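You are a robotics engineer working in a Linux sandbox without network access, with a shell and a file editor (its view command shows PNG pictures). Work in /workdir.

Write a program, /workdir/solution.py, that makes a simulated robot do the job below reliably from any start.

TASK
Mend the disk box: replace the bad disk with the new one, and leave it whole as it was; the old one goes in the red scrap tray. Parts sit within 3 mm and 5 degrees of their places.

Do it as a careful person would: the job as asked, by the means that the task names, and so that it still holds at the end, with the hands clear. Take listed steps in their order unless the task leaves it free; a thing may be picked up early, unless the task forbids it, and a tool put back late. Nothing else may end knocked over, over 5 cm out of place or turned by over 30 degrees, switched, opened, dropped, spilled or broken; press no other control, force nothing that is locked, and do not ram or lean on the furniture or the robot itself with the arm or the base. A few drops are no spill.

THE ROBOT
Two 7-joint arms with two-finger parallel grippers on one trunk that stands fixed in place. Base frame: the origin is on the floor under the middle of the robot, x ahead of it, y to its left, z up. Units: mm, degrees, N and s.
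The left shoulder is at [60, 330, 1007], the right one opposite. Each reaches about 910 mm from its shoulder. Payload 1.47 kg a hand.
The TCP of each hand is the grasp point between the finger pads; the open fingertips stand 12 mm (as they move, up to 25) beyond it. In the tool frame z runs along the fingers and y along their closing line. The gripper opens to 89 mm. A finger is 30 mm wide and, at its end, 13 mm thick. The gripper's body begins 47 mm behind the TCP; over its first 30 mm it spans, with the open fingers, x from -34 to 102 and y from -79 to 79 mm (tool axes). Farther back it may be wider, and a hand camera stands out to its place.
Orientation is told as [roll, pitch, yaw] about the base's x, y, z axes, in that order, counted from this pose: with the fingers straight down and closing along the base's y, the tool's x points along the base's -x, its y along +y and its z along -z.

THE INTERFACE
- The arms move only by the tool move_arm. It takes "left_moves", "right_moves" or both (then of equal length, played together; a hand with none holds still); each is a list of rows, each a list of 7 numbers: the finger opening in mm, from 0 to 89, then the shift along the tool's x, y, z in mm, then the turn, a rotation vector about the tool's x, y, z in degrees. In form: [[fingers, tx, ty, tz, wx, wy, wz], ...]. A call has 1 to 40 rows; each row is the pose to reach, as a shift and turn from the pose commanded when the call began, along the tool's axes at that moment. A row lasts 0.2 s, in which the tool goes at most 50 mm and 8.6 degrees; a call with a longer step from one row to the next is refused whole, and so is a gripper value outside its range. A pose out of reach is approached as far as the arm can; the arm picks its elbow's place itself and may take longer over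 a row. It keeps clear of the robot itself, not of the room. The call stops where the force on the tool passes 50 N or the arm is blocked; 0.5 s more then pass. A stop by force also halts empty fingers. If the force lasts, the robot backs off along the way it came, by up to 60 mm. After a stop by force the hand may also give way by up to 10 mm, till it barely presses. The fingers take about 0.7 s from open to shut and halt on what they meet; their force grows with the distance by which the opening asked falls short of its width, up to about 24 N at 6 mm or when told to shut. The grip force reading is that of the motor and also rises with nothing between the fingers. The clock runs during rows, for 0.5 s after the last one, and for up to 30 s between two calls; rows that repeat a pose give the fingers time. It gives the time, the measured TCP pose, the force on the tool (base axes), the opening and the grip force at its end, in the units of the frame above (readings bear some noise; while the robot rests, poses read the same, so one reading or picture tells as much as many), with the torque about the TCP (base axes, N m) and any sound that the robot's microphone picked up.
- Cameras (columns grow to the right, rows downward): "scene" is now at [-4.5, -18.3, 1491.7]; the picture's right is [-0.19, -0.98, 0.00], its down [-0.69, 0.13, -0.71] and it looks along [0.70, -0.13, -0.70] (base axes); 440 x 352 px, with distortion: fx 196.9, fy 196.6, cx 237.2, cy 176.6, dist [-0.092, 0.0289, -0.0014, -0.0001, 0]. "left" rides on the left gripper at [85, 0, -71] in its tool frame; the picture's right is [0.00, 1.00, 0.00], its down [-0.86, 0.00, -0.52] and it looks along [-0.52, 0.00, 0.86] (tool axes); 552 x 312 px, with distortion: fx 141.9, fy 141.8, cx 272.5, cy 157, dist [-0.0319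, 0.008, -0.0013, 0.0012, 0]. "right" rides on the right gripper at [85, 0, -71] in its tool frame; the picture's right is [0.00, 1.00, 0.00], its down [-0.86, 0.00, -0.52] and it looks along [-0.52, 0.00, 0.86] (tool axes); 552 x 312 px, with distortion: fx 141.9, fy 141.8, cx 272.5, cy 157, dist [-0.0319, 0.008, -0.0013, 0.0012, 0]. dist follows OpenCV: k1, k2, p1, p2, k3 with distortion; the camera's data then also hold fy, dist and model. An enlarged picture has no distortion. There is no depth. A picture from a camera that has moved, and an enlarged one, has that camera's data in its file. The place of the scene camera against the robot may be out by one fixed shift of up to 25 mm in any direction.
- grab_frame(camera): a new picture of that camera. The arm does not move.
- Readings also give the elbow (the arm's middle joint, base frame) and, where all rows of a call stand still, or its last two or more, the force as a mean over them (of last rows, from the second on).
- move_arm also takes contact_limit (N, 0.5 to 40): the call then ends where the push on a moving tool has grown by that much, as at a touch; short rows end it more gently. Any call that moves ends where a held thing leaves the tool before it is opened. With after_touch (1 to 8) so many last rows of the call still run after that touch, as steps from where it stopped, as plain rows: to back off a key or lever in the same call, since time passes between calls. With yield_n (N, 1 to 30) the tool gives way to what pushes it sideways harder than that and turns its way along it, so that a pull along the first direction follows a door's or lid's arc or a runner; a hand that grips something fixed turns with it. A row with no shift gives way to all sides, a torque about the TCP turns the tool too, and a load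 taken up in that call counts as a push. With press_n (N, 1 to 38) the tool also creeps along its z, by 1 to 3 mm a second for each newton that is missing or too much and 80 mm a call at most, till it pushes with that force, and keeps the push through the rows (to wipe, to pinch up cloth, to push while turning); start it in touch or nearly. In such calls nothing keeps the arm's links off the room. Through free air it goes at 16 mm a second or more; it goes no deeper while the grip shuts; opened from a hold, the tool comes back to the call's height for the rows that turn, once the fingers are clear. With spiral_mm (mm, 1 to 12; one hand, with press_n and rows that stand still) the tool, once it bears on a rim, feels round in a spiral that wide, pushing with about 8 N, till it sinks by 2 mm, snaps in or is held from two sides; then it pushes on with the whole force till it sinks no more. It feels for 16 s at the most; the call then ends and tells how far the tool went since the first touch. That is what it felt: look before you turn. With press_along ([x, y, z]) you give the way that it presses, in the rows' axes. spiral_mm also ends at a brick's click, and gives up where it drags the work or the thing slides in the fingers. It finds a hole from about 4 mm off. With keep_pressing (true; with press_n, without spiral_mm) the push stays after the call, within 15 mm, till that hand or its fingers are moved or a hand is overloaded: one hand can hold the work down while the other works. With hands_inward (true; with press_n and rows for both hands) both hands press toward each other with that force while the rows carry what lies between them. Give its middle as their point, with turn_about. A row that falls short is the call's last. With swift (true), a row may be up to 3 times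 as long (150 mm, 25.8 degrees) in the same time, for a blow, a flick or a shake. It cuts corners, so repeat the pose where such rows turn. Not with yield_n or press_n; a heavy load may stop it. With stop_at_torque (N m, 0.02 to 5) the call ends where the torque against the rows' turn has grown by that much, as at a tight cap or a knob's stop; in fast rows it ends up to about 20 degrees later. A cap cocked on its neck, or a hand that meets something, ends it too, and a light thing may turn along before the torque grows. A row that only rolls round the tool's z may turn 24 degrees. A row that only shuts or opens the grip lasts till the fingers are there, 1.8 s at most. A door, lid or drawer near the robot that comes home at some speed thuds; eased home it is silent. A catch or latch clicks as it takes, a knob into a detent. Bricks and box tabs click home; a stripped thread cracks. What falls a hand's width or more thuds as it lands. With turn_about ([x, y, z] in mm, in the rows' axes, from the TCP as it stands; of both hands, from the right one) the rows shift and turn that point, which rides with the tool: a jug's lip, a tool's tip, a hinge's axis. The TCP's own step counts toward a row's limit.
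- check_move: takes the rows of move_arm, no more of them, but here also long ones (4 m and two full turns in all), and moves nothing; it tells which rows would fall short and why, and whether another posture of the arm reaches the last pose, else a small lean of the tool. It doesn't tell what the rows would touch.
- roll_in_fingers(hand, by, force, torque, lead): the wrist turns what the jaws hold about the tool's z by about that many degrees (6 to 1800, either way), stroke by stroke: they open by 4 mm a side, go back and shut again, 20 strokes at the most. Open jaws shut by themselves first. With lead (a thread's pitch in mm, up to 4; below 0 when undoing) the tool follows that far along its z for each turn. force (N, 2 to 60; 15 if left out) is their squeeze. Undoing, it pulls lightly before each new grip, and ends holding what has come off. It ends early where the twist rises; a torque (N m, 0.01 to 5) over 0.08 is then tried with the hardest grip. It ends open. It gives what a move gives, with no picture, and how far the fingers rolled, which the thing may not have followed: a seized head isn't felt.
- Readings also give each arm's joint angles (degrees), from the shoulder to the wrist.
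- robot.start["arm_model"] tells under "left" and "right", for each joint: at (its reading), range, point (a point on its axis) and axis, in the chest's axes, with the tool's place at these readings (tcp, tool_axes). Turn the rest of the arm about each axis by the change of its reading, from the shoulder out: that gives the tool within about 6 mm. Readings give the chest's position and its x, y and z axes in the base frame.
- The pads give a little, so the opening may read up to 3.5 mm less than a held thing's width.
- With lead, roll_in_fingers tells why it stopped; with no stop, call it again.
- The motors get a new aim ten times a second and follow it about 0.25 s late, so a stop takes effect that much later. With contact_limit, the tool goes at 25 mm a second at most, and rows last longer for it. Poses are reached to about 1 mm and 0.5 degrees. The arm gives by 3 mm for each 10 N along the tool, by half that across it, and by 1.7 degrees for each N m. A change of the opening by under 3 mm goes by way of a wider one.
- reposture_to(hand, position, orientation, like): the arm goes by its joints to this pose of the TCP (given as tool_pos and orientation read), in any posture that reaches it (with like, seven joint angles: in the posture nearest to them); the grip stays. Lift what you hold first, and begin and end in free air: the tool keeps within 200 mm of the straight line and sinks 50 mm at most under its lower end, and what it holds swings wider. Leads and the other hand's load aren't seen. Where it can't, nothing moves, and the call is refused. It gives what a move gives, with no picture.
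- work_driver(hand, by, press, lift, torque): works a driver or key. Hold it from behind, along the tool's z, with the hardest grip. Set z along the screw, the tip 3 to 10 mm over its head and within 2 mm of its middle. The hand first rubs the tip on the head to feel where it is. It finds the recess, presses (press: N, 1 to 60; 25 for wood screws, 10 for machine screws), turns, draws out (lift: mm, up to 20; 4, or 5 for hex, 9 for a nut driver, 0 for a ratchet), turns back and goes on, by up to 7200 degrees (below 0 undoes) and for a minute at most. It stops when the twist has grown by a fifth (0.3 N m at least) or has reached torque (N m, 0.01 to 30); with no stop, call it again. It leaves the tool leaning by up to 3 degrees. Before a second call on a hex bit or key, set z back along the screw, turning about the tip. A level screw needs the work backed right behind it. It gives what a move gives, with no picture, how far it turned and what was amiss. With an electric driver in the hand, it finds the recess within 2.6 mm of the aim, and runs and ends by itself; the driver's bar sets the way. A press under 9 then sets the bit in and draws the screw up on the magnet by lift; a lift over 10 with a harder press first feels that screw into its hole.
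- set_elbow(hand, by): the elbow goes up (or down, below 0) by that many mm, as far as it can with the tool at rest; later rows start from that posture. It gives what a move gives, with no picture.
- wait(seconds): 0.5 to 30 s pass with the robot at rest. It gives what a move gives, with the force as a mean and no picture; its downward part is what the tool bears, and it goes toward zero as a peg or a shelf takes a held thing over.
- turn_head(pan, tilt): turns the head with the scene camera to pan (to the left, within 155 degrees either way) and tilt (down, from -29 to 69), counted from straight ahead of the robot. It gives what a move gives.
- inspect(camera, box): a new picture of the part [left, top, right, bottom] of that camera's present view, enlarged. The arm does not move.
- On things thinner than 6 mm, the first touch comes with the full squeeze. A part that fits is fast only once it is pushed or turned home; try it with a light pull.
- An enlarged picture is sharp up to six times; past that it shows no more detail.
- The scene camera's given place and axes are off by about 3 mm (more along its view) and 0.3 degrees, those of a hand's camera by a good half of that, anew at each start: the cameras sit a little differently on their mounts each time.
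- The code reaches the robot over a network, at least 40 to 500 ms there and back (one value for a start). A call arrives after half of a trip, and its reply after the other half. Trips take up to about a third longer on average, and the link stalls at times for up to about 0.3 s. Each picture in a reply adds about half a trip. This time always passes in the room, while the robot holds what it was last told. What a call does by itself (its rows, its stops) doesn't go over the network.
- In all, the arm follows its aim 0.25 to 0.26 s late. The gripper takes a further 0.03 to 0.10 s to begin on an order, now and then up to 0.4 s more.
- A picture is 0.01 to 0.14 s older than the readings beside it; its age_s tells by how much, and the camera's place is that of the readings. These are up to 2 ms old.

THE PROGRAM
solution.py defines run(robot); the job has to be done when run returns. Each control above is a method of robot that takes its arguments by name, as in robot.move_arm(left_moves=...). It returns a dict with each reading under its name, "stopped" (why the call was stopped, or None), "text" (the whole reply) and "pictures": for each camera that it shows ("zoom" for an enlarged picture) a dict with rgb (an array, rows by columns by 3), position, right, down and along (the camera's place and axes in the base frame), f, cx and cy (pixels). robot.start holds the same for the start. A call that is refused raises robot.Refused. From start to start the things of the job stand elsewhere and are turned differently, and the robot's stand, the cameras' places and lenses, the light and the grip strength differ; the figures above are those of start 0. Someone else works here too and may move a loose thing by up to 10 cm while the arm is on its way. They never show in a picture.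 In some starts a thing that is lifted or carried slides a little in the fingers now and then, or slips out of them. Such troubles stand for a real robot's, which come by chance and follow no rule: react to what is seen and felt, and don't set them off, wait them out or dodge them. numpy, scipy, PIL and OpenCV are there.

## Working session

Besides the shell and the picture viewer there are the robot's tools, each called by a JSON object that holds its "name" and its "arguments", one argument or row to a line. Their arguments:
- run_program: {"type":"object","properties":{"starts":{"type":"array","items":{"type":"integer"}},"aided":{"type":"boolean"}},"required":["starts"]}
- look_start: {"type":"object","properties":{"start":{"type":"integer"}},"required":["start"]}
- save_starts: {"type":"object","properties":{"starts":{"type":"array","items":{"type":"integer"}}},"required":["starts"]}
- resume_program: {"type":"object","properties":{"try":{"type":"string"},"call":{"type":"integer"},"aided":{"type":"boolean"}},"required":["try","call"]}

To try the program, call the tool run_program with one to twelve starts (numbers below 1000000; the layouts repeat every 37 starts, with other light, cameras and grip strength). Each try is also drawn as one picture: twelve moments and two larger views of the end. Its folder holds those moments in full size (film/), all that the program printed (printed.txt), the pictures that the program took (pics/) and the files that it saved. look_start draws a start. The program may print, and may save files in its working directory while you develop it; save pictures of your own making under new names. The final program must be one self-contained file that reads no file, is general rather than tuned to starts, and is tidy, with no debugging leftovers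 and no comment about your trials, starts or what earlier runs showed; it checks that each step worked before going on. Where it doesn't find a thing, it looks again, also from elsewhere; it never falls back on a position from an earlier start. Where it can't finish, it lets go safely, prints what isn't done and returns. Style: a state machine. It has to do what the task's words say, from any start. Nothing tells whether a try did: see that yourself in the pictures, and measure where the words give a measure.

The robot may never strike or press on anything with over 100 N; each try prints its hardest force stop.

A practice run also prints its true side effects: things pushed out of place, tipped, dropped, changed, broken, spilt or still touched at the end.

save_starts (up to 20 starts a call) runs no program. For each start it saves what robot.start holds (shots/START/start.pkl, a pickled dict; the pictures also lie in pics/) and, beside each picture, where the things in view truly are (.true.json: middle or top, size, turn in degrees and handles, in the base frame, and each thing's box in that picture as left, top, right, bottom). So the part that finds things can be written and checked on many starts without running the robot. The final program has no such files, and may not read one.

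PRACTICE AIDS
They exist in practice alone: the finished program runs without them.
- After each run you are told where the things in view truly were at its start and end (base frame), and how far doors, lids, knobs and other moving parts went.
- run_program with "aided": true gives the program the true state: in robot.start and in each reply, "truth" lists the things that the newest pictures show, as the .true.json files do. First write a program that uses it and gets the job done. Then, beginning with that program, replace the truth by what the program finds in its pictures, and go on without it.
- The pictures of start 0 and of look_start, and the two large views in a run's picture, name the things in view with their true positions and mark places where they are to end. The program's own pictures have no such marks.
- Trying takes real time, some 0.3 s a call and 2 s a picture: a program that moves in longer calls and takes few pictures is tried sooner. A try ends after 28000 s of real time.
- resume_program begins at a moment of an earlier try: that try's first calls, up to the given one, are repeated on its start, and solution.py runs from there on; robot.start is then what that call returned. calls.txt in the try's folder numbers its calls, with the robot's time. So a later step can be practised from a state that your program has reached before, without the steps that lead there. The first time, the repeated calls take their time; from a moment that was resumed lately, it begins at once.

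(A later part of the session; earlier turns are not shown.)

```bash
cd /workdir/dev; cat p5_scene.py
```

```text
# ---------------------------------------------------------------- what is known of the bench

# tool is the tool's pose in the part's frame, and shape what the camera sees of the part from there.
# The fingers hold width; they open to opening for it, and feel their way in over the last depth.
Grasp = namedtuple('Grasp', 'tool shape width opening depth')


def disk_grasps(colour, usual):
    """The usual grasp at a disk's top, then deep ones from all round its rim, with the camera on either side."""
    grasps, whole = [Grasp(usual, disk_top(colour), 20, 38, 38)], whole_disk(colour)
    half = np.array(DISK_BODY.size) / 2
    for side, roll, lean in product((0, -20, 20, -40, 40), (0, 180), range(-180, 180, 10)):
        axes = tool_pose((0, 0, 0), 0, lean)
        tool = axes @ shift(side, 0, 32 - abs(axes[:3, 2]) @ half) @ turn(Z, roll)
        if np.all(abs(tool[:3, 3]) < half - 5):
            grasps.append(Grasp(shift(*DISK_BODY.middle) @ tool, whole, 20, 44, 62))
    return grasps


class Part:
    """A part to be handled.

    The first of grasps is its usual one. shape tells it from straight above, and whole from any side.
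    seat is its place in the box's frame, and aside the place where it is best set down.
    pose is where it rests (None if not known), and hold its pose in the tool's frame.
    """

    def __init__(self, name, height, weight, grasps, seat, aside):
        self.name, self.height, self.weight, self.seat, self.aside = name, height, weight, seat, aside
        self.grasps, self.usual, self.shape, self.whole = grasps, grasps[0], grasps[0].shape, grasps[-1].shape
        self.pose = self.hold = None
        self.fast = False

    def over(self, pose, foot):
        """A pose of the part, raised if need be so that its lowest corner is at the height foot."""
        return raised(pose, max(foot - heights([(self.shape, pose)]).min(), 0))


class Scene:
    def __init__(self):
        self.box = self.tray = self.holder = self.mat = self.furniture = None
        self.lid = Part('lid', LID_HEIGHT, 1.3, [Grasp(tool_pose((0, 0, 26), -90), LID, 18, 50, 38)],
                        shift(z=LID_SEAT), (-110, -150))
        self.bar = Part('clamp bar', BAR_HEIGHT, 0.4, [Grasp(tool_pose((0, 0, 13), -90), BAR, 22, 45, 38)],
                        shift(z=BAR_SEAT), (-150, 0))
        self.bad = Part('bad disk', DISK_HEIGHT, 4.0, disk_grasps('red', tool_pose((-3, 0, 2), 0, 10)),
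                        None, (30, -220))
        self.new = Part('new disk', DISK_HEIGHT, 4.0, disk_grasps('green', tool_pose((-6, 0, 3), 0, 20)),
                        None, (30, -220))
        self.disks, self.parts = [self.bad, self.new], [self.lid, self.bar, self.bad, self.new]

    def seat(self, part):
        return self.box @ part.seat

    def seated(self, part, distance=3.0, angle=4.0):
        return part.pose is not None and part.seat is not None and near(part.pose, self.seat(part), distance, angle)

    def fitted(self, part):
        return part.fast and self.seated(part)

    def on_bench(self, part):
        return tilt(part.pose) < 4 and abs(part.pose[2, 3] - self.box[2, 3] - part.height) < 4

    def in_tray(self, part):
        middle = apply(inverse(self.tray) @ part.pose, (0, 0, -part.height / 2))
        return bool(np.all(abs(middle) < (45, 30, 40)))

    def near_box(self, point):
        return np.linalg.norm((point - self.box[:3, 3])[:2]) < 380

    def could_rest(self, corners):
        """Whether a part with these corners is neither sunk in the bench nor afloat over it."""
        return self.near_box(corners.mean(axis=0)) and -20 < corners[:, 2].min() - self.box[2, 3] < 150

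    def move_box(self, pose):
        """Takes a new pose for the box, and with it for the parts that sit in it."""
        for part in filter(self.seated, self.parts):
            part.pose = pose @ part.seat
        self.box = pose

    def open_box(self):
        """The box with its good disk, or with both disks as long as they have not been told apart."""
        slots = [slot for slot in SLOTS if self.bad.seat is None or slot != self.bad.seat[1, 3]]
        labels = GOOD_DISK.blocks if len(slots) == 1 else [DISK_BODY]
        return Shape(OPEN_BOX.blocks + [block for slot in slots for block in Shape(labels).placed(0, slot, DISK_SEAT)])

    def things(self, without=None):
        """All that stands on the bench, as (shape, pose) pairs."""
        things = [(self.open_box(), self.box), (HOLDER, self.holder), (TRAY_WALLS, self.tray)]
        things += [(part.whole, part.pose) for part in self.parts if part is not without]
        return [(shape, pose) for shape, pose in things if pose is not None]

    def room(self, part, pose, grasp):
        """The least gap that the hand has to anything else on its way down to a grasp of the part in a pose."""
        tool = pose @ grasp.tool
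        above = [within_reach(raised(tool @ shift(z=-grasp.depth), height)) for height in (0, 40, 80, 120)]
        return clearance(hands([tool] + above, grasp.opening), self.things(part) + self.furniture)

    def takes(self, part, pose, grasp):
        """Whether there is reach and room for a grasp of the part in a pose."""
        tool = pose @ grasp.tool
        return tilt(tool) > 90 and overreach(tool) < -6 and self.room(part, pose, grasp) > 2

    def passage(self, part, grasp, start, goal):
        """The least height of its foot at which the part can be carried from over one pose to over another."""
        things, margin = self.things(part) + self.furniture, 10 if part is self.lid else 16
        for foot in self.box[2, 3] + np.arange(20, 270, 2):
            ends = [part.over(pose, foot) @ grasp.tool for pose in (start, goal)]
            tools = [swing(*ends, share) for share in np.linspace(0, 1, 14)]
            if (clearance([(part.shape, tool @ inverse(grasp.tool)) for tool in tools], things) > margin
                    and clearance(hands(tools, grasp.width), things) > 5):
                break
        return foot

    def map_mat(self, view):
        """Notes where the bench's mat shows bare, and from its edges where the bench and the placard are."""
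        steps = np.arange(-350, 351, 2.5)
        points = apply(self.box, np.stack(np.meshgrid(steps, steps, [0.0], indexing='ij'), -1)[:, :, 0])
        pixels = view.project(points)
        bare = (view.sample(view.channel('mat'), pixels) > 0.035) & view.shows(pixels)
        count, patches, sizes, _ = cv2.connectedComponentsWithStats(cv2.erode(bare.astype(np.uint8), np.ones((3, 3))))
        if count < 2:
            raise Trouble('the bench was not found')
        self.mat = points, bare
        if self.furniture is None:
            mat = patches == 1 + np.argmax(sizes[1:, cv2.CC_STAT_AREA])
            xs, ys = (steps[mat.sum(axis=axis) > 20] for axis in (1, 0))
            self.furniture = [(BENCH, self.box @ shift(xs[0] - BENCH_RIM, ys[0] - BENCH_RIM)),
                              (PLACARD, self.box @ shift(xs[-1], ys[0]) @ turn(Y, PLACARD_LEAN))]
            note('bench', xs[0], xs[-1], ys[0])  # dev

    def free_places(self, part):
        """Poses in which the part can stand upright on the mat, the nearest to its preferred place first."""
        points, bare = self.mat
        window = (np.ptp(part.shape.corners(), axis=0)[1::-1] + 28) // 5 * 2 + 1
        places = points[::2, ::2][cv2.blur(bare.astype(np.float32), window.astype(int))[::2, ::2] > 0.985]
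        for place in places[np.argsort(np.linalg.norm(places - apply(self.box, (*part.aside, 0)), axis=1))[:600]]:
            pose = shift(*place + part.height * Z) @ turn(Z, heading(self.box))
            if clearance([(part.shape, pose)], self.things(part)) > 12 and self.room(part, pose, part.usual) > 2:
                yield pose
```

```bash
cd /workdir/dev; sed -n 1,290p p6_job.py
```

```text
# ---------------------------------------------------------------- the job

# delivery is the state that brings the part to its goal, and done tells whether it is there.
Step = namedtuple('Step', 'words part delivery done')

FIRST_LOOKOUTS = [tool_pose((540, -240, 1150), 0, 15), tool_pose((480, -420, 1150), -20, 15),
                  tool_pose((520, -60, 1150), -30, 15)]
# These are in the box's frame.
LOOKOUTS = [tool_pose((-140, -40, 410), 0, 15), tool_pose((-50, -250, 380), 0, 15), tool_pose((-110, 130, 380), 0, 15)]
OVER_BOX = [tool_pose((-10, 0, 235), 0, 10), tool_pose((-10, 0, 235), -90)]
WORK_SPACE = [(-190, -200, 0), (-190, 200, 0), (130, -200, 150), (130, 200, 150)]
TRIES = 9


class Job:
    """The state machine: each state is a method that does one thing, checks it and names the next state."""

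    def __init__(self, robot):
        self.robot, self.arm, self.scene = robot, Arm(robot), Scene()
        self.camera = Camera(robot, self.arm)
        scene = self.scene
        self.steps = [Step('take off the lid', scene.lid, 'set_aside', scene.on_bench),
                      Step('take off the clamp bar', scene.bar, 'set_aside', scene.on_bench),
                      Step('put the bad disk in the scrap tray', scene.bad, 'scrap', scene.in_tray),
                      Step('fit the new disk', scene.new, 'fit', scene.fitted),
                      Step('put the clamp bar back', scene.bar, 'fit', scene.fitted),
                      Step('put the lid back', scene.lid, 'fit', scene.fitted)]
        # The present move: how the part is held, where it goes, by which state, and how high its foot passes.
        self.grip = self.goal = self.delivery = self.level = None
        self.holding, self.tries = False, 0

    @property
    def part(self):
        return self.steps[0].part

    def run(self):
        state = 'clear_view'
        while self.steps and self.tries < TRIES:
            note('== state', state, self.part.name)  # dev
            try:
                state = getattr(self, state)()
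            except (Trouble, self.robot.Refused) as trouble:
                print(f'Trouble in trying to {self.steps[0].words}: {trouble}.')
                note('TROUBLE', trouble)  # dev
                self.tries += 3 if isinstance(trouble, Stuck) else 1
                self.make_safe(trouble)
                state = 'find_box' if self.scene.furniture is None else 'plan'
        if self.scene.box is not None:
            with suppress(Trouble, self.robot.Refused):
                self.overview()
        if self.steps:
            print('Not done: ' + ', '.join(step.words for step in self.steps) + '.')
        else:
            print('The disk box is mended.')

    # ------------------------------------------------------------ states that look

    def clear_view(self):
        """Parks the left hand beside the work."""
        way = to_six(inverse(pose_of(self.robot.start, 'left')) @ tool_pose((380, 380, 1130), -20))
        count = int(max(np.linalg.norm(way[:3]) / 35, np.linalg.norm(way[3:]) / 6)) + 1
        self.robot.move_arm(left_moves=[[89.0, *(way * (row + 1) / count).tolist()] for row in range(count)])
        return 'find_box'

    def find_box(self):
        for lookout in FIRST_LOOKOUTS:
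            self.arm.reposture(lookout)
            views = [self.camera.wide()]
            found = search(CLOSED_BOX, views, shift(z=750), range(-40, 41, 10), range(-90, 91, 15),
                           lambda point: 350 < point[0] < 950 and -750 < point[1] < 300)
            for guess, _ in found[:3]:
                pose, quality = fit(CLOSED_BOX, guess, views, (10, 10, 20, 0, 0, 5), 8)
                if quality > 0.5:
                    self.scene.box = pose
                    return 'measure_box'
        raise Stuck('the disk box was not found')

    def measure_box(self):
        """Measures the box and the camera's mount together, from three sides, and takes the lid for white."""
        scene, camera, views = self.scene, self.camera, []
        pose = scene.box
        for station in (tool_pose((-110, 0, 290), 0, 25), tool_pose((-20, 0, 280), -10), tool_pose((-10, 0, 250), -90)):
            self.arm.glide(within_reach(scene.box @ station))
            views.append(camera.zoom(apply(pose, CLOSED_BOX.corners())))
            if len(views) == 1:
                pose = narrow(CLOSED_BOX, pose, views, 8, 3).pose
                pose = fit(CLOSED_BOX, pose, views, (10, 10, 20, 0, 0, 5), 4).pose
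        for reach in (4, 2):
            pose, quality = fit(CLOSED_BOX, pose, views, (5, 5, 5, 0, 0, 2), reach, mount_freedom=[2] * 3 + [0.2] * 3)
        note('box', to_six(pose), quality, 'mount', to_six(views[0].mount))  # dev
        if quality < 0.6:
            raise Trouble('the disk box could not be measured')
        plate = views[1].project(apply(pose, [(x, y, LID_SEAT) for x in (-45, -30) for y in range(-40, 41, 5)]))
        white = np.median(View.sample(views[1].rgb, plate[None])[0], axis=0) * camera.white
        scene.box, camera.mount, camera.white = pose, views[0].mount, white / white.mean()
        scene.lid.pose, scene.bar.pose = scene.seat(scene.lid), scene.seat(scene.bar)
        return 'look_round'

    def look_round(self):
        """Finds the tray, the new disk in its holder, and the bench's edges."""
        scene = self.scene
        view = self.overview()
        self.find_tray(view)
        self.find(scene.new)
        scene.holder = raised(level(scene.new.pose), -DISK_IN_HOLDER)
        scene.map_mat(view)
        return 'plan'

    def read_labels(self):
        """Tells the bad disk by its red labels."""
        scene = self.scene
        seats = [shift(0, slot, DISK_SEAT) for slot in SLOTS]
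        labels = np.concatenate([key + grid(6, 2) for key in GOOD_DISK.keys])
        for station in OVER_BOX:
            self.travel(scene.box @ station)
            self.track_box(2)
            view = self.camera.zoom(apply(scene.box, OPEN_BOX.corners()))
            red = [np.mean(view.read('red', apply(scene.box @ seat, labels)) > 0.4) for seat in seats]
            note('red', red)  # dev
            if max(red) > 0.3 and min(red) < 0.1:
                scene.bad.seat = scene.new.seat = seats[np.argmax(red)]
                scene.bad.pose = scene.seat(scene.bad)
                return 'plan'
        raise Stuck('the bad disk could not be told from the good one')

    def locate(self):
        """Looks for a part that is not where it was, after a look at whether the box itself has moved."""
        scene = self.scene
        self.overview()
        with suppress(Trouble):
            if self.track_box(8):
                self.travel(scene.box @ raised(OVER_BOX[0], 45))
                self.track_box(0)
        self.find(self.part)
        return 'plan'

    def check(self):
        self.confirm(8)
        return 'plan'

    # ------------------------------------------------------------ states that choose

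    def plan(self):
        """Chooses what the present step needs next."""
        step, part, scene = self.steps[0], self.part, self.scene
        if part.seat is None:
            return 'read_labels'
        if part.pose is None:
            return 'locate'
        if step.done(part):
            self.steps.pop(0)
            self.tries = 0
            return 'plan'
        self.grip, self.delivery, self.goal = part.usual, step.delivery, scene.seat(part)
        if step.delivery == 'set_aside':
            self.goal = self.free_places(LOOKOUTS[0], 1)[0]
        if step.delivery == 'scrap':
            self.find_tray(self.overview())
            self.goal = scene.tray @ shift(55, 0, TRAY_FLOOR + DISK_HEIGHT) @ turn(Z, -90)
        note('room', scene.room(part, part.pose, part.usual), 'goal', to_six(inverse(scene.box) @ self.goal))  # dev
        square = tilt(part.pose) < 6 and abs(heading(part.pose) - heading(scene.box)) < 12
        if square or part not in scene.disks:
            handy = tilt(part.pose) < 35 and scene.room(part, part.pose, part.usual) > -3
        else:
            handy = self.workable(part.usual, self.goal)
        return 'grasp' if handy else 'plan_rescue'

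    def plan_rescue(self):
        """Chooses a grasp by which a part that lies askew can be stood up on the mat."""
        part, scene = self.part, self.scene
        places = self.free_places(LOOKOUTS[1], 40)[::4]
        grasps = [grasp for grasp in part.grasps if scene.takes(part, part.pose, grasp)]
        grasps.sort(key=lambda grasp: -min(tilt(part.pose @ grasp.tool), tilt(grasp.tool)) // 15)
        note('rescue', len(places), len(grasps))  # dev
        for self.grip, self.goal in product(grasps, places):
            if self.workable(self.grip, self.goal):
                note('grip', to_six(self.grip.tool @ DOWN), 'goal', to_six(inverse(scene.box) @ self.goal))  # dev
                self.delivery = 'set_aside'
                return 'grasp'
        part.pose = None
        raise Stuck(f'the {part.name} lies where the fingers cannot take it')

    def free_places(self, lookout, count):
        self.scene.map_mat(self.overview(lookout))
        places = list(islice(self.scene.free_places(self.part), count))
        if not places:
            raise Stuck(f'there is no room on the mat for the {self.part.name}')
        return places

    def workable(self, grasp, goal):
        """Whether the part can be taken by a grasp and brought to a goal."""
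        part, scene = self.part, self.scene
        if not (scene.takes(part, part.pose, grasp) and scene.takes(part, goal, grasp)):
            return False
        foot = scene.passage(part, grasp, part.pose, goal)
        way = [pose @ grasp.tool for pose in (part.pose, part.over(part.pose, foot), part.over(goal, foot), goal)]
        return max(map(overreach, way)) < -3 and self.arm.reaches(way)

    # ------------------------------------------------------------ states that move a part

    def grasp(self):
        part, grip, arm = self.part, self.grip, self.arm
        self.travel(part.pose @ grip.tool @ shift(z=-grip.depth - 7), grip.opening)
        self.confirm(8)
        tool = part.pose @ grip.tool
        arm.glide(tool @ shift(z=-grip.depth))
        arm.feel(tool, 5)
        reached = gap(arm.pose, tool)[0] < 3.5
        self.confirm(4)
        if not reached:
            raise Trouble(f'the fingers could not be brought round the {part.name}')
        arm.settle(part.pose @ grip.tool)
        arm.fingers(0)
        if abs(arm.width - grip.width) > 3:
            raise Trouble(f'the fingers did not close on the {part.name}')
        self.holding, part.fast, part.hold = True, False, inverse(arm.pose) @ part.pose
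        part.hold[1, 3] = inverse(grip.tool)[1, 3]
        return 'press_home' if self.delivery == 'fit' and self.scene.seated(part) else 'lift'

    def lift(self):
        """Draws the part out of whatever holds it, up to where it has a free way to its goal."""
        part, arm = self.part, self.arm
        if arm.feel(raised(arm.aim, 14), 25, 3):
            raise Trouble(f'the {part.name} does not come free')
        self.rise(self.goal)
        if self.feel_hold() > 7:
            raise Trouble(f'the {part.name} has slid down in the fingers')
        return self.delivery

    def set_aside(self):
        part = self.part
        for pose in (part.over(self.goal, self.level), raised(self.goal, 20)):
            self.carry(pose)
            self.feel_hold()
        if self.lower(self.goal, 20, -8) is None:
            raise Trouble(f'the {part.name} did not touch the bench')
        self.release()
        part.pose = self.goal
        return 'check'

    def scrap(self):
        """Stands the disk's foot in the tray, leans the disk over and lets it slide off the fingers."""
        part, arm, scene = self.part, self.arm, self.scene
        foot = shift(z=-DISK_HEIGHT)

        def leaning(x, z, lean):
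            return scene.tray @ shift(x, 0, z) @ turn(Z, -90) @ turn(X, lean) @ inverse(part.hold @ foot)

        start, end = arm.aim @ part.hold @ foot, part.over(self.goal, self.level) @ foot
        arm.glide(lambda share: blend(start, end, share) @ turn(X, 50 * share) @ inverse(part.hold @ foot))
        self.find_tray(self.camera.wide())
        arm.glide(leaning(72, 66, 55))
        self.feel_hold()
        arm.glide(leaning(74, TRAY_FLOOR + 20, 55), 60)
        if not arm.feel(leaning(74, TRAY_FLOOR, 55), 2.5, 1.5):
            raise Trouble(f'the {part.name} did not touch the floor of the tray')
        self.holding, part.pose = False, None
        for opening in (35, 55, 72, 89):
            arm.fingers(opening)
        arm.glide(shift(*30 * (arm.aim @ part.hold)[:3, 2]) @ arm.aim, 40)
        arm.glide(raised(arm.aim, 140))
        self.find_tray(self.overview())
        lying = scene.tray @ shift(-DISK_HEIGHT / 2, 0, TRAY_FLOOR + 10) @ turn(Z, -90) @ turn(X, 90)
        part.pose = self.survey(part, lying)
        return 'plan'

    def fit(self):
        """Brings the part over its seat and lowers it in."""
        part, arm = self.part, self.arm
        if self.track_box(2):
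            self.rise(self.scene.seat(part))
        seat = self.scene.seat(part)
        depth = (part.over(seat, self.level) - seat)[2, 3]
        self.carry(self.lifted(seat, depth))
        self.feel_hold()
        left = self.lower(seat, depth, 11)
        self.feel_hold()
        if left is not None and gap(arm.pose @ part.hold, seat)[0] > 11:
            raise Trouble(f'the {part.name} is blocked on its way in')
        return 'press_home'

    def press_home(self):
        """Pushes the part into its catch. If no snap is heard, a light pull must show that it is fast."""
        part, arm = self.part, self.arm
        seat = self.scene.seat(part)
        arm.heard = ''
        left = (arm.pose @ part.hold)[2, 3] - seat[2, 3]
        arm.settle(raised(seat, left) @ inverse(part.hold))
        arm.feel(raised(seat, -3) @ inverse(part.hold), 8, 1.2)
        arm.push(32, 20, lambda: arm.force[2] > (8 if 'snap' in arm.heard else 26))
```

```bash
cd /workdir/dev; sed -n 290,525p p6_job.py; cat p3_models.py
```

```text
        arm.push(32, 20, lambda: arm.force[2] > (8 if 'snap' in arm.heard else 26))
        part.fast = 'snap' in arm.heard
        note('pushed', part.name, to_six(inverse(seat) @ arm.pose @ part.hold), arm.heard)  # dev
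        if not part.fast:
            loose = arm.pose[2, 3] + 2.5
            arm.push(-part.weight - 6, 30, lambda: arm.force[2] < -part.weight - 1.8 or arm.pose[2, 3] > loose)
            part.fast = arm.pose[2, 3] < loose and 'pop' not in arm.heard
            note('pulled', part.fast)  # dev
        arm.push(0, 10, lambda: np.linalg.norm(arm.force) < 6)
        self.release()
        part.pose = seat
        self.confirm(8)
        if not self.scene.fitted(part):
            raise Trouble(f'the {part.name} is not fast in its place')
        return 'plan'

    # ------------------------------------------------------------ looking

    def overview(self, lookout=LOOKOUTS[0]):
        """A wide view from high up, where the arm also gets back into an easy posture."""
        self.travel(self.scene.box @ lookout, 89)
        if self.arm.cramped():
            self.arm.reposture(self.arm.aim)
        return self.camera.wide()

    def hand_screens(self):
        """What the hand and its load hide."""
        tool = self.arm.pose
        load = [(self.part.shape, tool @ self.part.hold)] if self.holding else []
        return [(gripper(self.arm.width, 2), tool)] + load

    def track_box(self, tolerance):
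        """Checks where the box stands; tells whether it has moved by more than the tolerance."""
        scene, camera = self.scene, self.camera
        resting = [part for part in scene.parts if part.pose is not None and not (self.holding and part is self.part)]
        screens = self.hand_screens() + [(part.shape, part.pose) for part in resting]
        shapes = [scene.open_box()] + ([CLOSED_BOX] if scene.lid.pose is None else [])
        for afar, shape in product((False, True), shapes):
            pose = narrow(shape, scene.box, [camera.wide()], 120, 15, screens).pose if afar else scene.box
            views = [camera.zoom(apply(pose, shape.corners()))]
            pose = narrow(shape, pose, views, 8, 3, screens).pose if afar else pose
            pose, quality = fit(shape, pose, views, (3, 3, 0, 0, 0, 2), 3, screens)
            note('track box', afar, to_six(inverse(scene.box) @ pose), quality)  # dev
            if quality > 0.45:
                moved = not near(pose, scene.box, tolerance, 0.6 * tolerance)
                if moved:
                    scene.move_box(pose)
                return moved
        raise Trouble('the disk box is not where it was')

    def find_tray(self, view):
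        scene = self.scene
        measure = partial(fit, TRAY, views=[view], freedom=(10, 10, 0, 0, 0, 5), reach=8,
                          screens=self.hand_screens() + [(BODY, scene.box)])
        pose, quality = NO_FIT if scene.tray is None else measure(scene.tray)
        if quality < 0.35:
            for guess, _ in search(TRAY, [view], scene.box, range(-90, 90, 15), [0], scene.near_box)[:1]:
                pose, quality = measure(guess)
        if quality < 0.3:
            raise Trouble('the scrap tray was not found')
        note('tray', to_six(inverse(scene.box) @ pose), quality)  # dev
        scene.tray = shift(*pose[:3, 3]) @ turn(Z, wrap(heading(pose), 180))

    def find(self, part):
        """Searches the bench for a part, and takes a close look at what may be it."""
        for guess in self.sightings(part):
            part.pose = self.survey(part, guess)
            if part.pose is not None:
                return
        raise Stuck(f'the {part.name} was not found')

    def sightings(self, part):
        """Where a part seems to be, upright or else told by its labels, as seen from one lookout after another."""
        scene, wide, enlarged = self.scene, [], []
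        rises = [0, DISK_IN_HOLDER - DISK_HEIGHT]
        if part.seat is not None:
            rises += [part.seat[2, 3] - part.height + lift for lift in (0, 20, 40)]
        for lookout in LOOKOUTS:
            wide.insert(0, self.overview(lookout))
            enlarged.append(self.camera.zoom(apply(scene.box, WORK_SPACE)))
            keep(part.name, 'search', wide[0], None, self)  # dev
            keep(part.name, 'bench', enlarged[-1], None, self)  # dev
            found = search(part.shape, wide, raised(scene.box, part.height), range(-90, 90, 15), rises, scene.near_box)
            note('search', part.name, [(to_six(inverse(scene.box) @ p), q) for p, q in found[:1]])  # dev
            yield from (pose for pose, quality in found[:1] if quality > 0.22)
            pose, quality = recognise(part.whole, enlarged, [], scene.could_rest, scene.things(part))
            note('recognise', None if pose is None else to_six(inverse(scene.box) @ pose), quality)  # dev
            if quality > 0.4:
                yield pose

    def survey(self, part, guess):
        """The pose of a part that is about at guess, from close looks from its two sides, or None."""
        scene, screens = self.scene, self.scene.things(part)
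        for _ in range(2):
            corners, views = apply(guess, part.whole.corners()), []
            height = max(corners[:, 2].max() + 90, heights(screens).max() + 70)
            for side in (-70, 70):
                self.travel(tool_pose((*corners[:, :2].mean(axis=0) + (35, side), height), 0, 15), 89)
                views.append(self.camera.zoom(corners, 22))
                keep(part.name, 'survey', views[-1], guess, self)  # dev
            guesses = [guess, narrow(part.whole, guess, views, 15, 10, screens).pose]
            pose, quality = recognise(part.whole, views, guesses, scene.could_rest, screens)
            note('survey', part.name, to_six(inverse(scene.box) @ pose), quality)  # dev
            if quality < 0.5:
                return None
            if abs(apply(pose, part.whole.corners()).mean(axis=0) - corners.mean(axis=0)).max() < 15:
                break
            guess = pose
        if part in scene.disks:
            pose = fit(part.whole, right_way_round(part.whole, pose, views, screens), views, [4] * 6, 2, screens).pose
        note('surveyed', to_six(inverse(scene.box) @ pose))  # dev
        return pose

    def confirm(self, tolerance):
        """Measures the part under the hand anew, and checks that it is where it was thought to be."""
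        part, shape, scene, screens = self.part, self.grip.shape, self.scene, self.hand_screens()
        guess = part.pose
        views = [self.camera.zoom(apply(guess, shape.marks()), 22)]
        pose = narrow(shape, guess, views, 9, 6, screens).pose
        pose, quality = fit(shape, pose, views, (5, 5, 3, 2, 2, 4), 3, screens)
        flat = fit(shape, level(raised(pose, (guess - pose)[2, 3])), views, (5, 5, 0, 0, 0, 4), 3, screens)
        note('measure', part.name, to_six(inverse(scene.box) @ pose), quality, to_six(inverse(scene.box) @ flat.pose), flat.quality)  # dev
        keep(part.name, 'measure', views[0], pose, self)  # dev
        if flat.quality > quality - 0.12 + 0.03 * tilt(pose):
            pose, quality = flat
        part.pose = pose if quality > 0.5 else None
        if scene.seated(part, 2.5, 2.5):
            part.pose = scene.seat(part)
        if part.pose is None or not near(pose, guess, tolerance, 6):
            raise Trouble(f'the {part.name} is not where it was')

    def feel_hold(self):
        """Measures how the held part lies in the fingers, and tells how far it has slid between them."""
        part, shape, tool, screens = self.part, self.grip.shape, self.arm.pose, self.hand_screens()[:1]
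        views = [self.camera.zoom(apply(tool @ part.hold, shape.marks()), 22)]
        best = fit(shape, tool @ part.hold, views, (1, 0.3, 1, 0.3, 0.7, 0.3), 1.5, screens, tool)
        first = best.quality  # dev
        for drop in (4, 10, 16):
            slid = fit(shape, raised(tool @ part.hold, -drop), views, (4, 0.3, 4, 0.3, 4, 0.3), 5, screens, tool)
            best = slid if slid.quality > best.quality + 0.03 else best
        note('hold', part.name, to_six(inverse(tool) @ best.pose @ self.grip.tool), best.quality, first)  # dev
        keep(part.name, 'hold', views[0], best.pose, self)  # dev
        if best.quality > 0.45:
            part.hold = inverse(tool) @ best.pose
        return np.linalg.norm((part.hold @ self.grip.tool)[:3, 3])

    # ------------------------------------------------------------ handling

    def travel(self, target, opening=None):
        """Brings the empty hand to a pose, or as near as it reaches, over whatever stands on the bench."""
        arm, scene = self.arm, self.scene
        hang = max(tool[2, 3] - heights(hands([tool], 40)).min() for tool in (arm.aim, target))
        height = max(heights(scene.things()).max() + 18, scene.box[2, 3] + 207) + hang
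        far = np.linalg.norm((target - arm.aim)[:2, 3]) > 30 or gap(arm.aim, target)[1] > 15
        if far and arm.aim[2, 3] < height - 8:
            arm.glide(within_reach(raised(arm.aim, height - arm.aim[2, 3])))
        arm.opening = float(opening or arm.opening)
        if far and target[2, 3] < height - 8:
            arm.glide(within_reach(raised(target, height - target[2, 3])), 220)
        arm.glide(within_reach(target), 220)

    def lifted(self, pose, lift):
        """The part's pose at a lift over another. A far lid leans toward the robot as it rises, to stay in reach."""
        part = self.part
        far = part is self.scene.lid and overreach(raised(pose @ self.grip.tool, 66)) > -25
        lean = 6 * np.clip((lift - 12) / 45, 0, 1) if far else 0
        foot = apply(pose, (0, 0, -part.height))
        return shift(*foot + lift * Z) @ turn(Y, -lean) @ shift(*-foot) @ pose

    def rise(self, goal):
        """Takes the held part straight up to where it has a free way to a goal."""
        part, arm = self.part, self.arm
        start = arm.aim @ part.hold
        self.level = self.scene.passage(part, self.grip, level(start) if tilt(start) < 7 else start, goal)
        lift = (part.over(start, self.level) - start)[2, 3]
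        note('level', self.level - self.scene.box[2, 3], lift)  # dev
        arm.glide(lambda share: self.lifted(start, lift * share) @ inverse(part.hold), 90)

    def carry(self, pose):
        self.arm.glide(pose @ inverse(self.part.hold))

    def lower(self, goal, start, end):
        """Lowers the held part toward a goal, from one lift to another; gives the lift at which it bears, or None."""
        arm = self.arm

        def tool(lift):
            return self.lifted(goal, lift) @ inverse(self.part.hold)

        arm.glide(tool(start))
        arm.settle(tool(start))
        free, lift, step = arm.force[2], start, min(3.0, (start - end) / 20)
        while lift > end + 1:
            if arm.follow([tool(lift) for lift in np.arange(lift - step, end, -step)] + [tool(end)], contact_limit=4):
                break
            before, lift = lift, start - (tool(start) - arm.pose)[2, 3]
            note('lower stop', lift, arm.force[2] - free)  # dev
            if arm.force[2] > free + 4 or lift > before - 1.5:
                return lift
        return None

    def release(self):
        arm = self.arm
        arm.fingers(max(self.grip.opening, arm.opening))
        self.holding = False
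        arm.glide(within_reach(arm.aim @ shift(z=-self.grip.depth - 7)), 80)

    def put_back(self):
        part = self.part
        if np.linalg.norm((self.arm.aim @ part.hold - part.pose)[:2, 3]) > 15:
            self.rise(part.pose)
            self.carry(self.lifted(part.pose, (part.over(part.pose, self.level) - part.pose)[2, 3]))
        self.feel_hold()
        self.lower(part.pose, max((self.arm.aim @ part.hold - part.pose)[2, 3], 0), -8)

    def make_safe(self, trouble):
        """Puts a held part back where it came from, or else down where it is, and takes the hand up and clear."""
        arm, scene = self.arm, self.scene
        if self.holding and not isinstance(trouble, Dropped):
            for set_down in (self.put_back, lambda: arm.feel(raised(arm.aim, -250), 4)):
                with suppress(Trouble, self.robot.Refused):
                    set_down()
                    break
        if self.holding:
            self.holding, self.part.pose = False, None
        if self.grip is not None and arm.aim[2, 3] < scene.box[2, 3] + 320:
            with suppress(Trouble, self.robot.Refused):
                self.release()
            with suppress(Trouble, self.robot.Refused):
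                arm.glide(within_reach(raised(arm.aim, max(scene.box[2, 3] + 320 - arm.aim[2, 3], 0))), 100)


def run(robot):
    robot = spy(robot)  # dev
    job = _state['job'] = Job(robot)  # dev
    return job.run()  # dev
    Job(robot).run()
# ---------------------------------------------------------------- the parts

# The box's frame lies on the bench under its middle, with x from its front to its back. The frames of lid,
# bar and disks lie in the middle of their top faces, with the box's axes when they are in their seats.
LID_HEIGHT, BAR_HEIGHT, DISK_HEIGHT = 59.0, 47.6, 147.0
LID_SEAT, BAR_SEAT, DISK_SEAT, DISK_IN_HOLDER = 177.6, 172.8, 159.4, 152.0
TRAY_FLOOR, BENCH_RIM = 4.0, 18.0
SLOTS = (24.0, -24.0)
DISK_BODY = Block((0, 0, -DISK_HEIGHT / 2), (102, 20, DISK_HEIGHT))
DISK_BOARD = Block((0, 8.9, -117), (90, 0, 50), 'board')


def disk_top(colour):
    """A disk, told by the two labels on its top."""
    labels = [Block((x, 0, 0), (30.2, 16.1, 0), colour) for x in (-31, 31)]
    return Shape([DISK_BODY] + labels, colour, [label.middle for label in labels])


def whole_disk(colour):
    """A disk, told by its outline, its circuit board and all of its labels."""
    body = Block((0, 0, -73.9), (101.3, 17.8, 146.8), 'any')
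    type_plate = Block((0, -8.9, -91), (80.6, 0, 86), 'any')
    stickers = [Block((0, y, -18.1), (45.3, 0, 24.7), colour) for y in (-10.3, 10.3)]
    return Shape([body, DISK_BOARD, type_plate] + stickers + disk_top(colour).blocks[1:])


def right_way_round(disk, pose, views, screens):
    """Of a disk's pose and its twin, turned half round, the one that puts the circuit board where it shows."""
    points = DISK_BOARD.middle + grid(20, 4, 2 * X, Z)

    def shown(pose, view):
        green = view.read('board', apply(pose, points[disk.seen(pose, view, points, screens)]))
        return np.sum(green - 0.05) * abs(unit(view.eye - apply(pose, DISK_BOARD.middle)) @ pose[:3, 1])

    return max(pose, pose @ turn(Z, 180), key=lambda pose: sum(shown(pose, view) for view in views))


def gripper(width, padding=0.0):
    """The gripper and the wrist in the tool's frame."""
    tip = 25 - 13 * (width / 89) ** 2
    blocks = [Block((0, 0, -97), (72, 164, 100)), Block((-39, 0, -130), (78, 80, 60)),
              Block((0, 0, -220), (100, 100, 150))]
    for side in (-1, 1):
        blocks += [Block((0, side * (width / 2 + 6.5), tip - 35), (30, 13, 70)),
                   Block((0, side * (width / 2 + 22), tip - 57), (36, 36, 36))]
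    return Shape([block._replace(size=np.add(block.size, 2 * padding)) for block in blocks])


def hands(tools, width):
    """The gripper and its camera at each of the tool poses, as (shape, pose) pairs."""
    shape = Shape(gripper(width).blocks + [Block((70, 0, -76), (68, 90, 58))])
    return [(shape, tool) for tool in tools]


LID = Shape([Block((0, 0, 8.8), (17.4, 59.2, 15.6), 'dark', 2.75), Block((0, 0, 0), (127.4, 116.1, 0), 'pale'),
             Block((0, 0, -LID_HEIGHT / 2), (127.4, 116.1, LID_HEIGHT))], 'dark', [(0, 0, 10)])
BAR = Shape([Block((0, 0, -5.65), (21.8, 103.9, 11.3), 'orange', 1.9)]
            + [Block((0, y, 19 - BAR_HEIGHT), (11, 11, 38), 'orange') for y in (-46.7, 46.7)],
            'orange', [(0, 0, -6)], 35)
GOOD_DISK = disk_top('white')
BODY = Shape([Block((0, 0, 59.5), (127, 116, 119)), Block((-65.15, 0, 64.55), (0, 99.2, 94.1), 'dark')])
CLOSED_BOX = Shape(BODY.blocks + LID.placed(z=LID_SEAT), 'dark', [(0, 0, LID_SEAT + 10)])
OPEN_BOX = Shape(BODY.blocks + [Block((0, 0, 122.35), (119.5, 108.2, 5.7), 'dark')]
                 + [Block((0, y, 128.5), (6, 6, 7)) for y in (-46.7, 46.7)])
HOLDER = Shape([Block((0, 0, 2.5), (122, 54, 5)), Block((0, 0, 22.5), (114, 32, 45))])
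TRAY = Shape([Block((0, 0, 20), (177, 127, 40), 'tray')], 'tray', [(0, 0, 20)], 70)
TRAY_WALLS = Shape([Block((x, 0, 20), (3, 130, 40)) for x in (-88.5, 88.5)]
                   + [Block((0, y, 20), (180, 3, 40)) for y in (-63.5, 63.5)])
# The bench's frame lies at its front right corner, the placard's at its foot, from where it leans back.
BENCH = Shape([Block((400, 700, -30), (800, 1400, 60))])
PLACARD, PLACARD_LEAN = Shape([Block((15, 700, 150), (30, 1400, 300))]), 25
```

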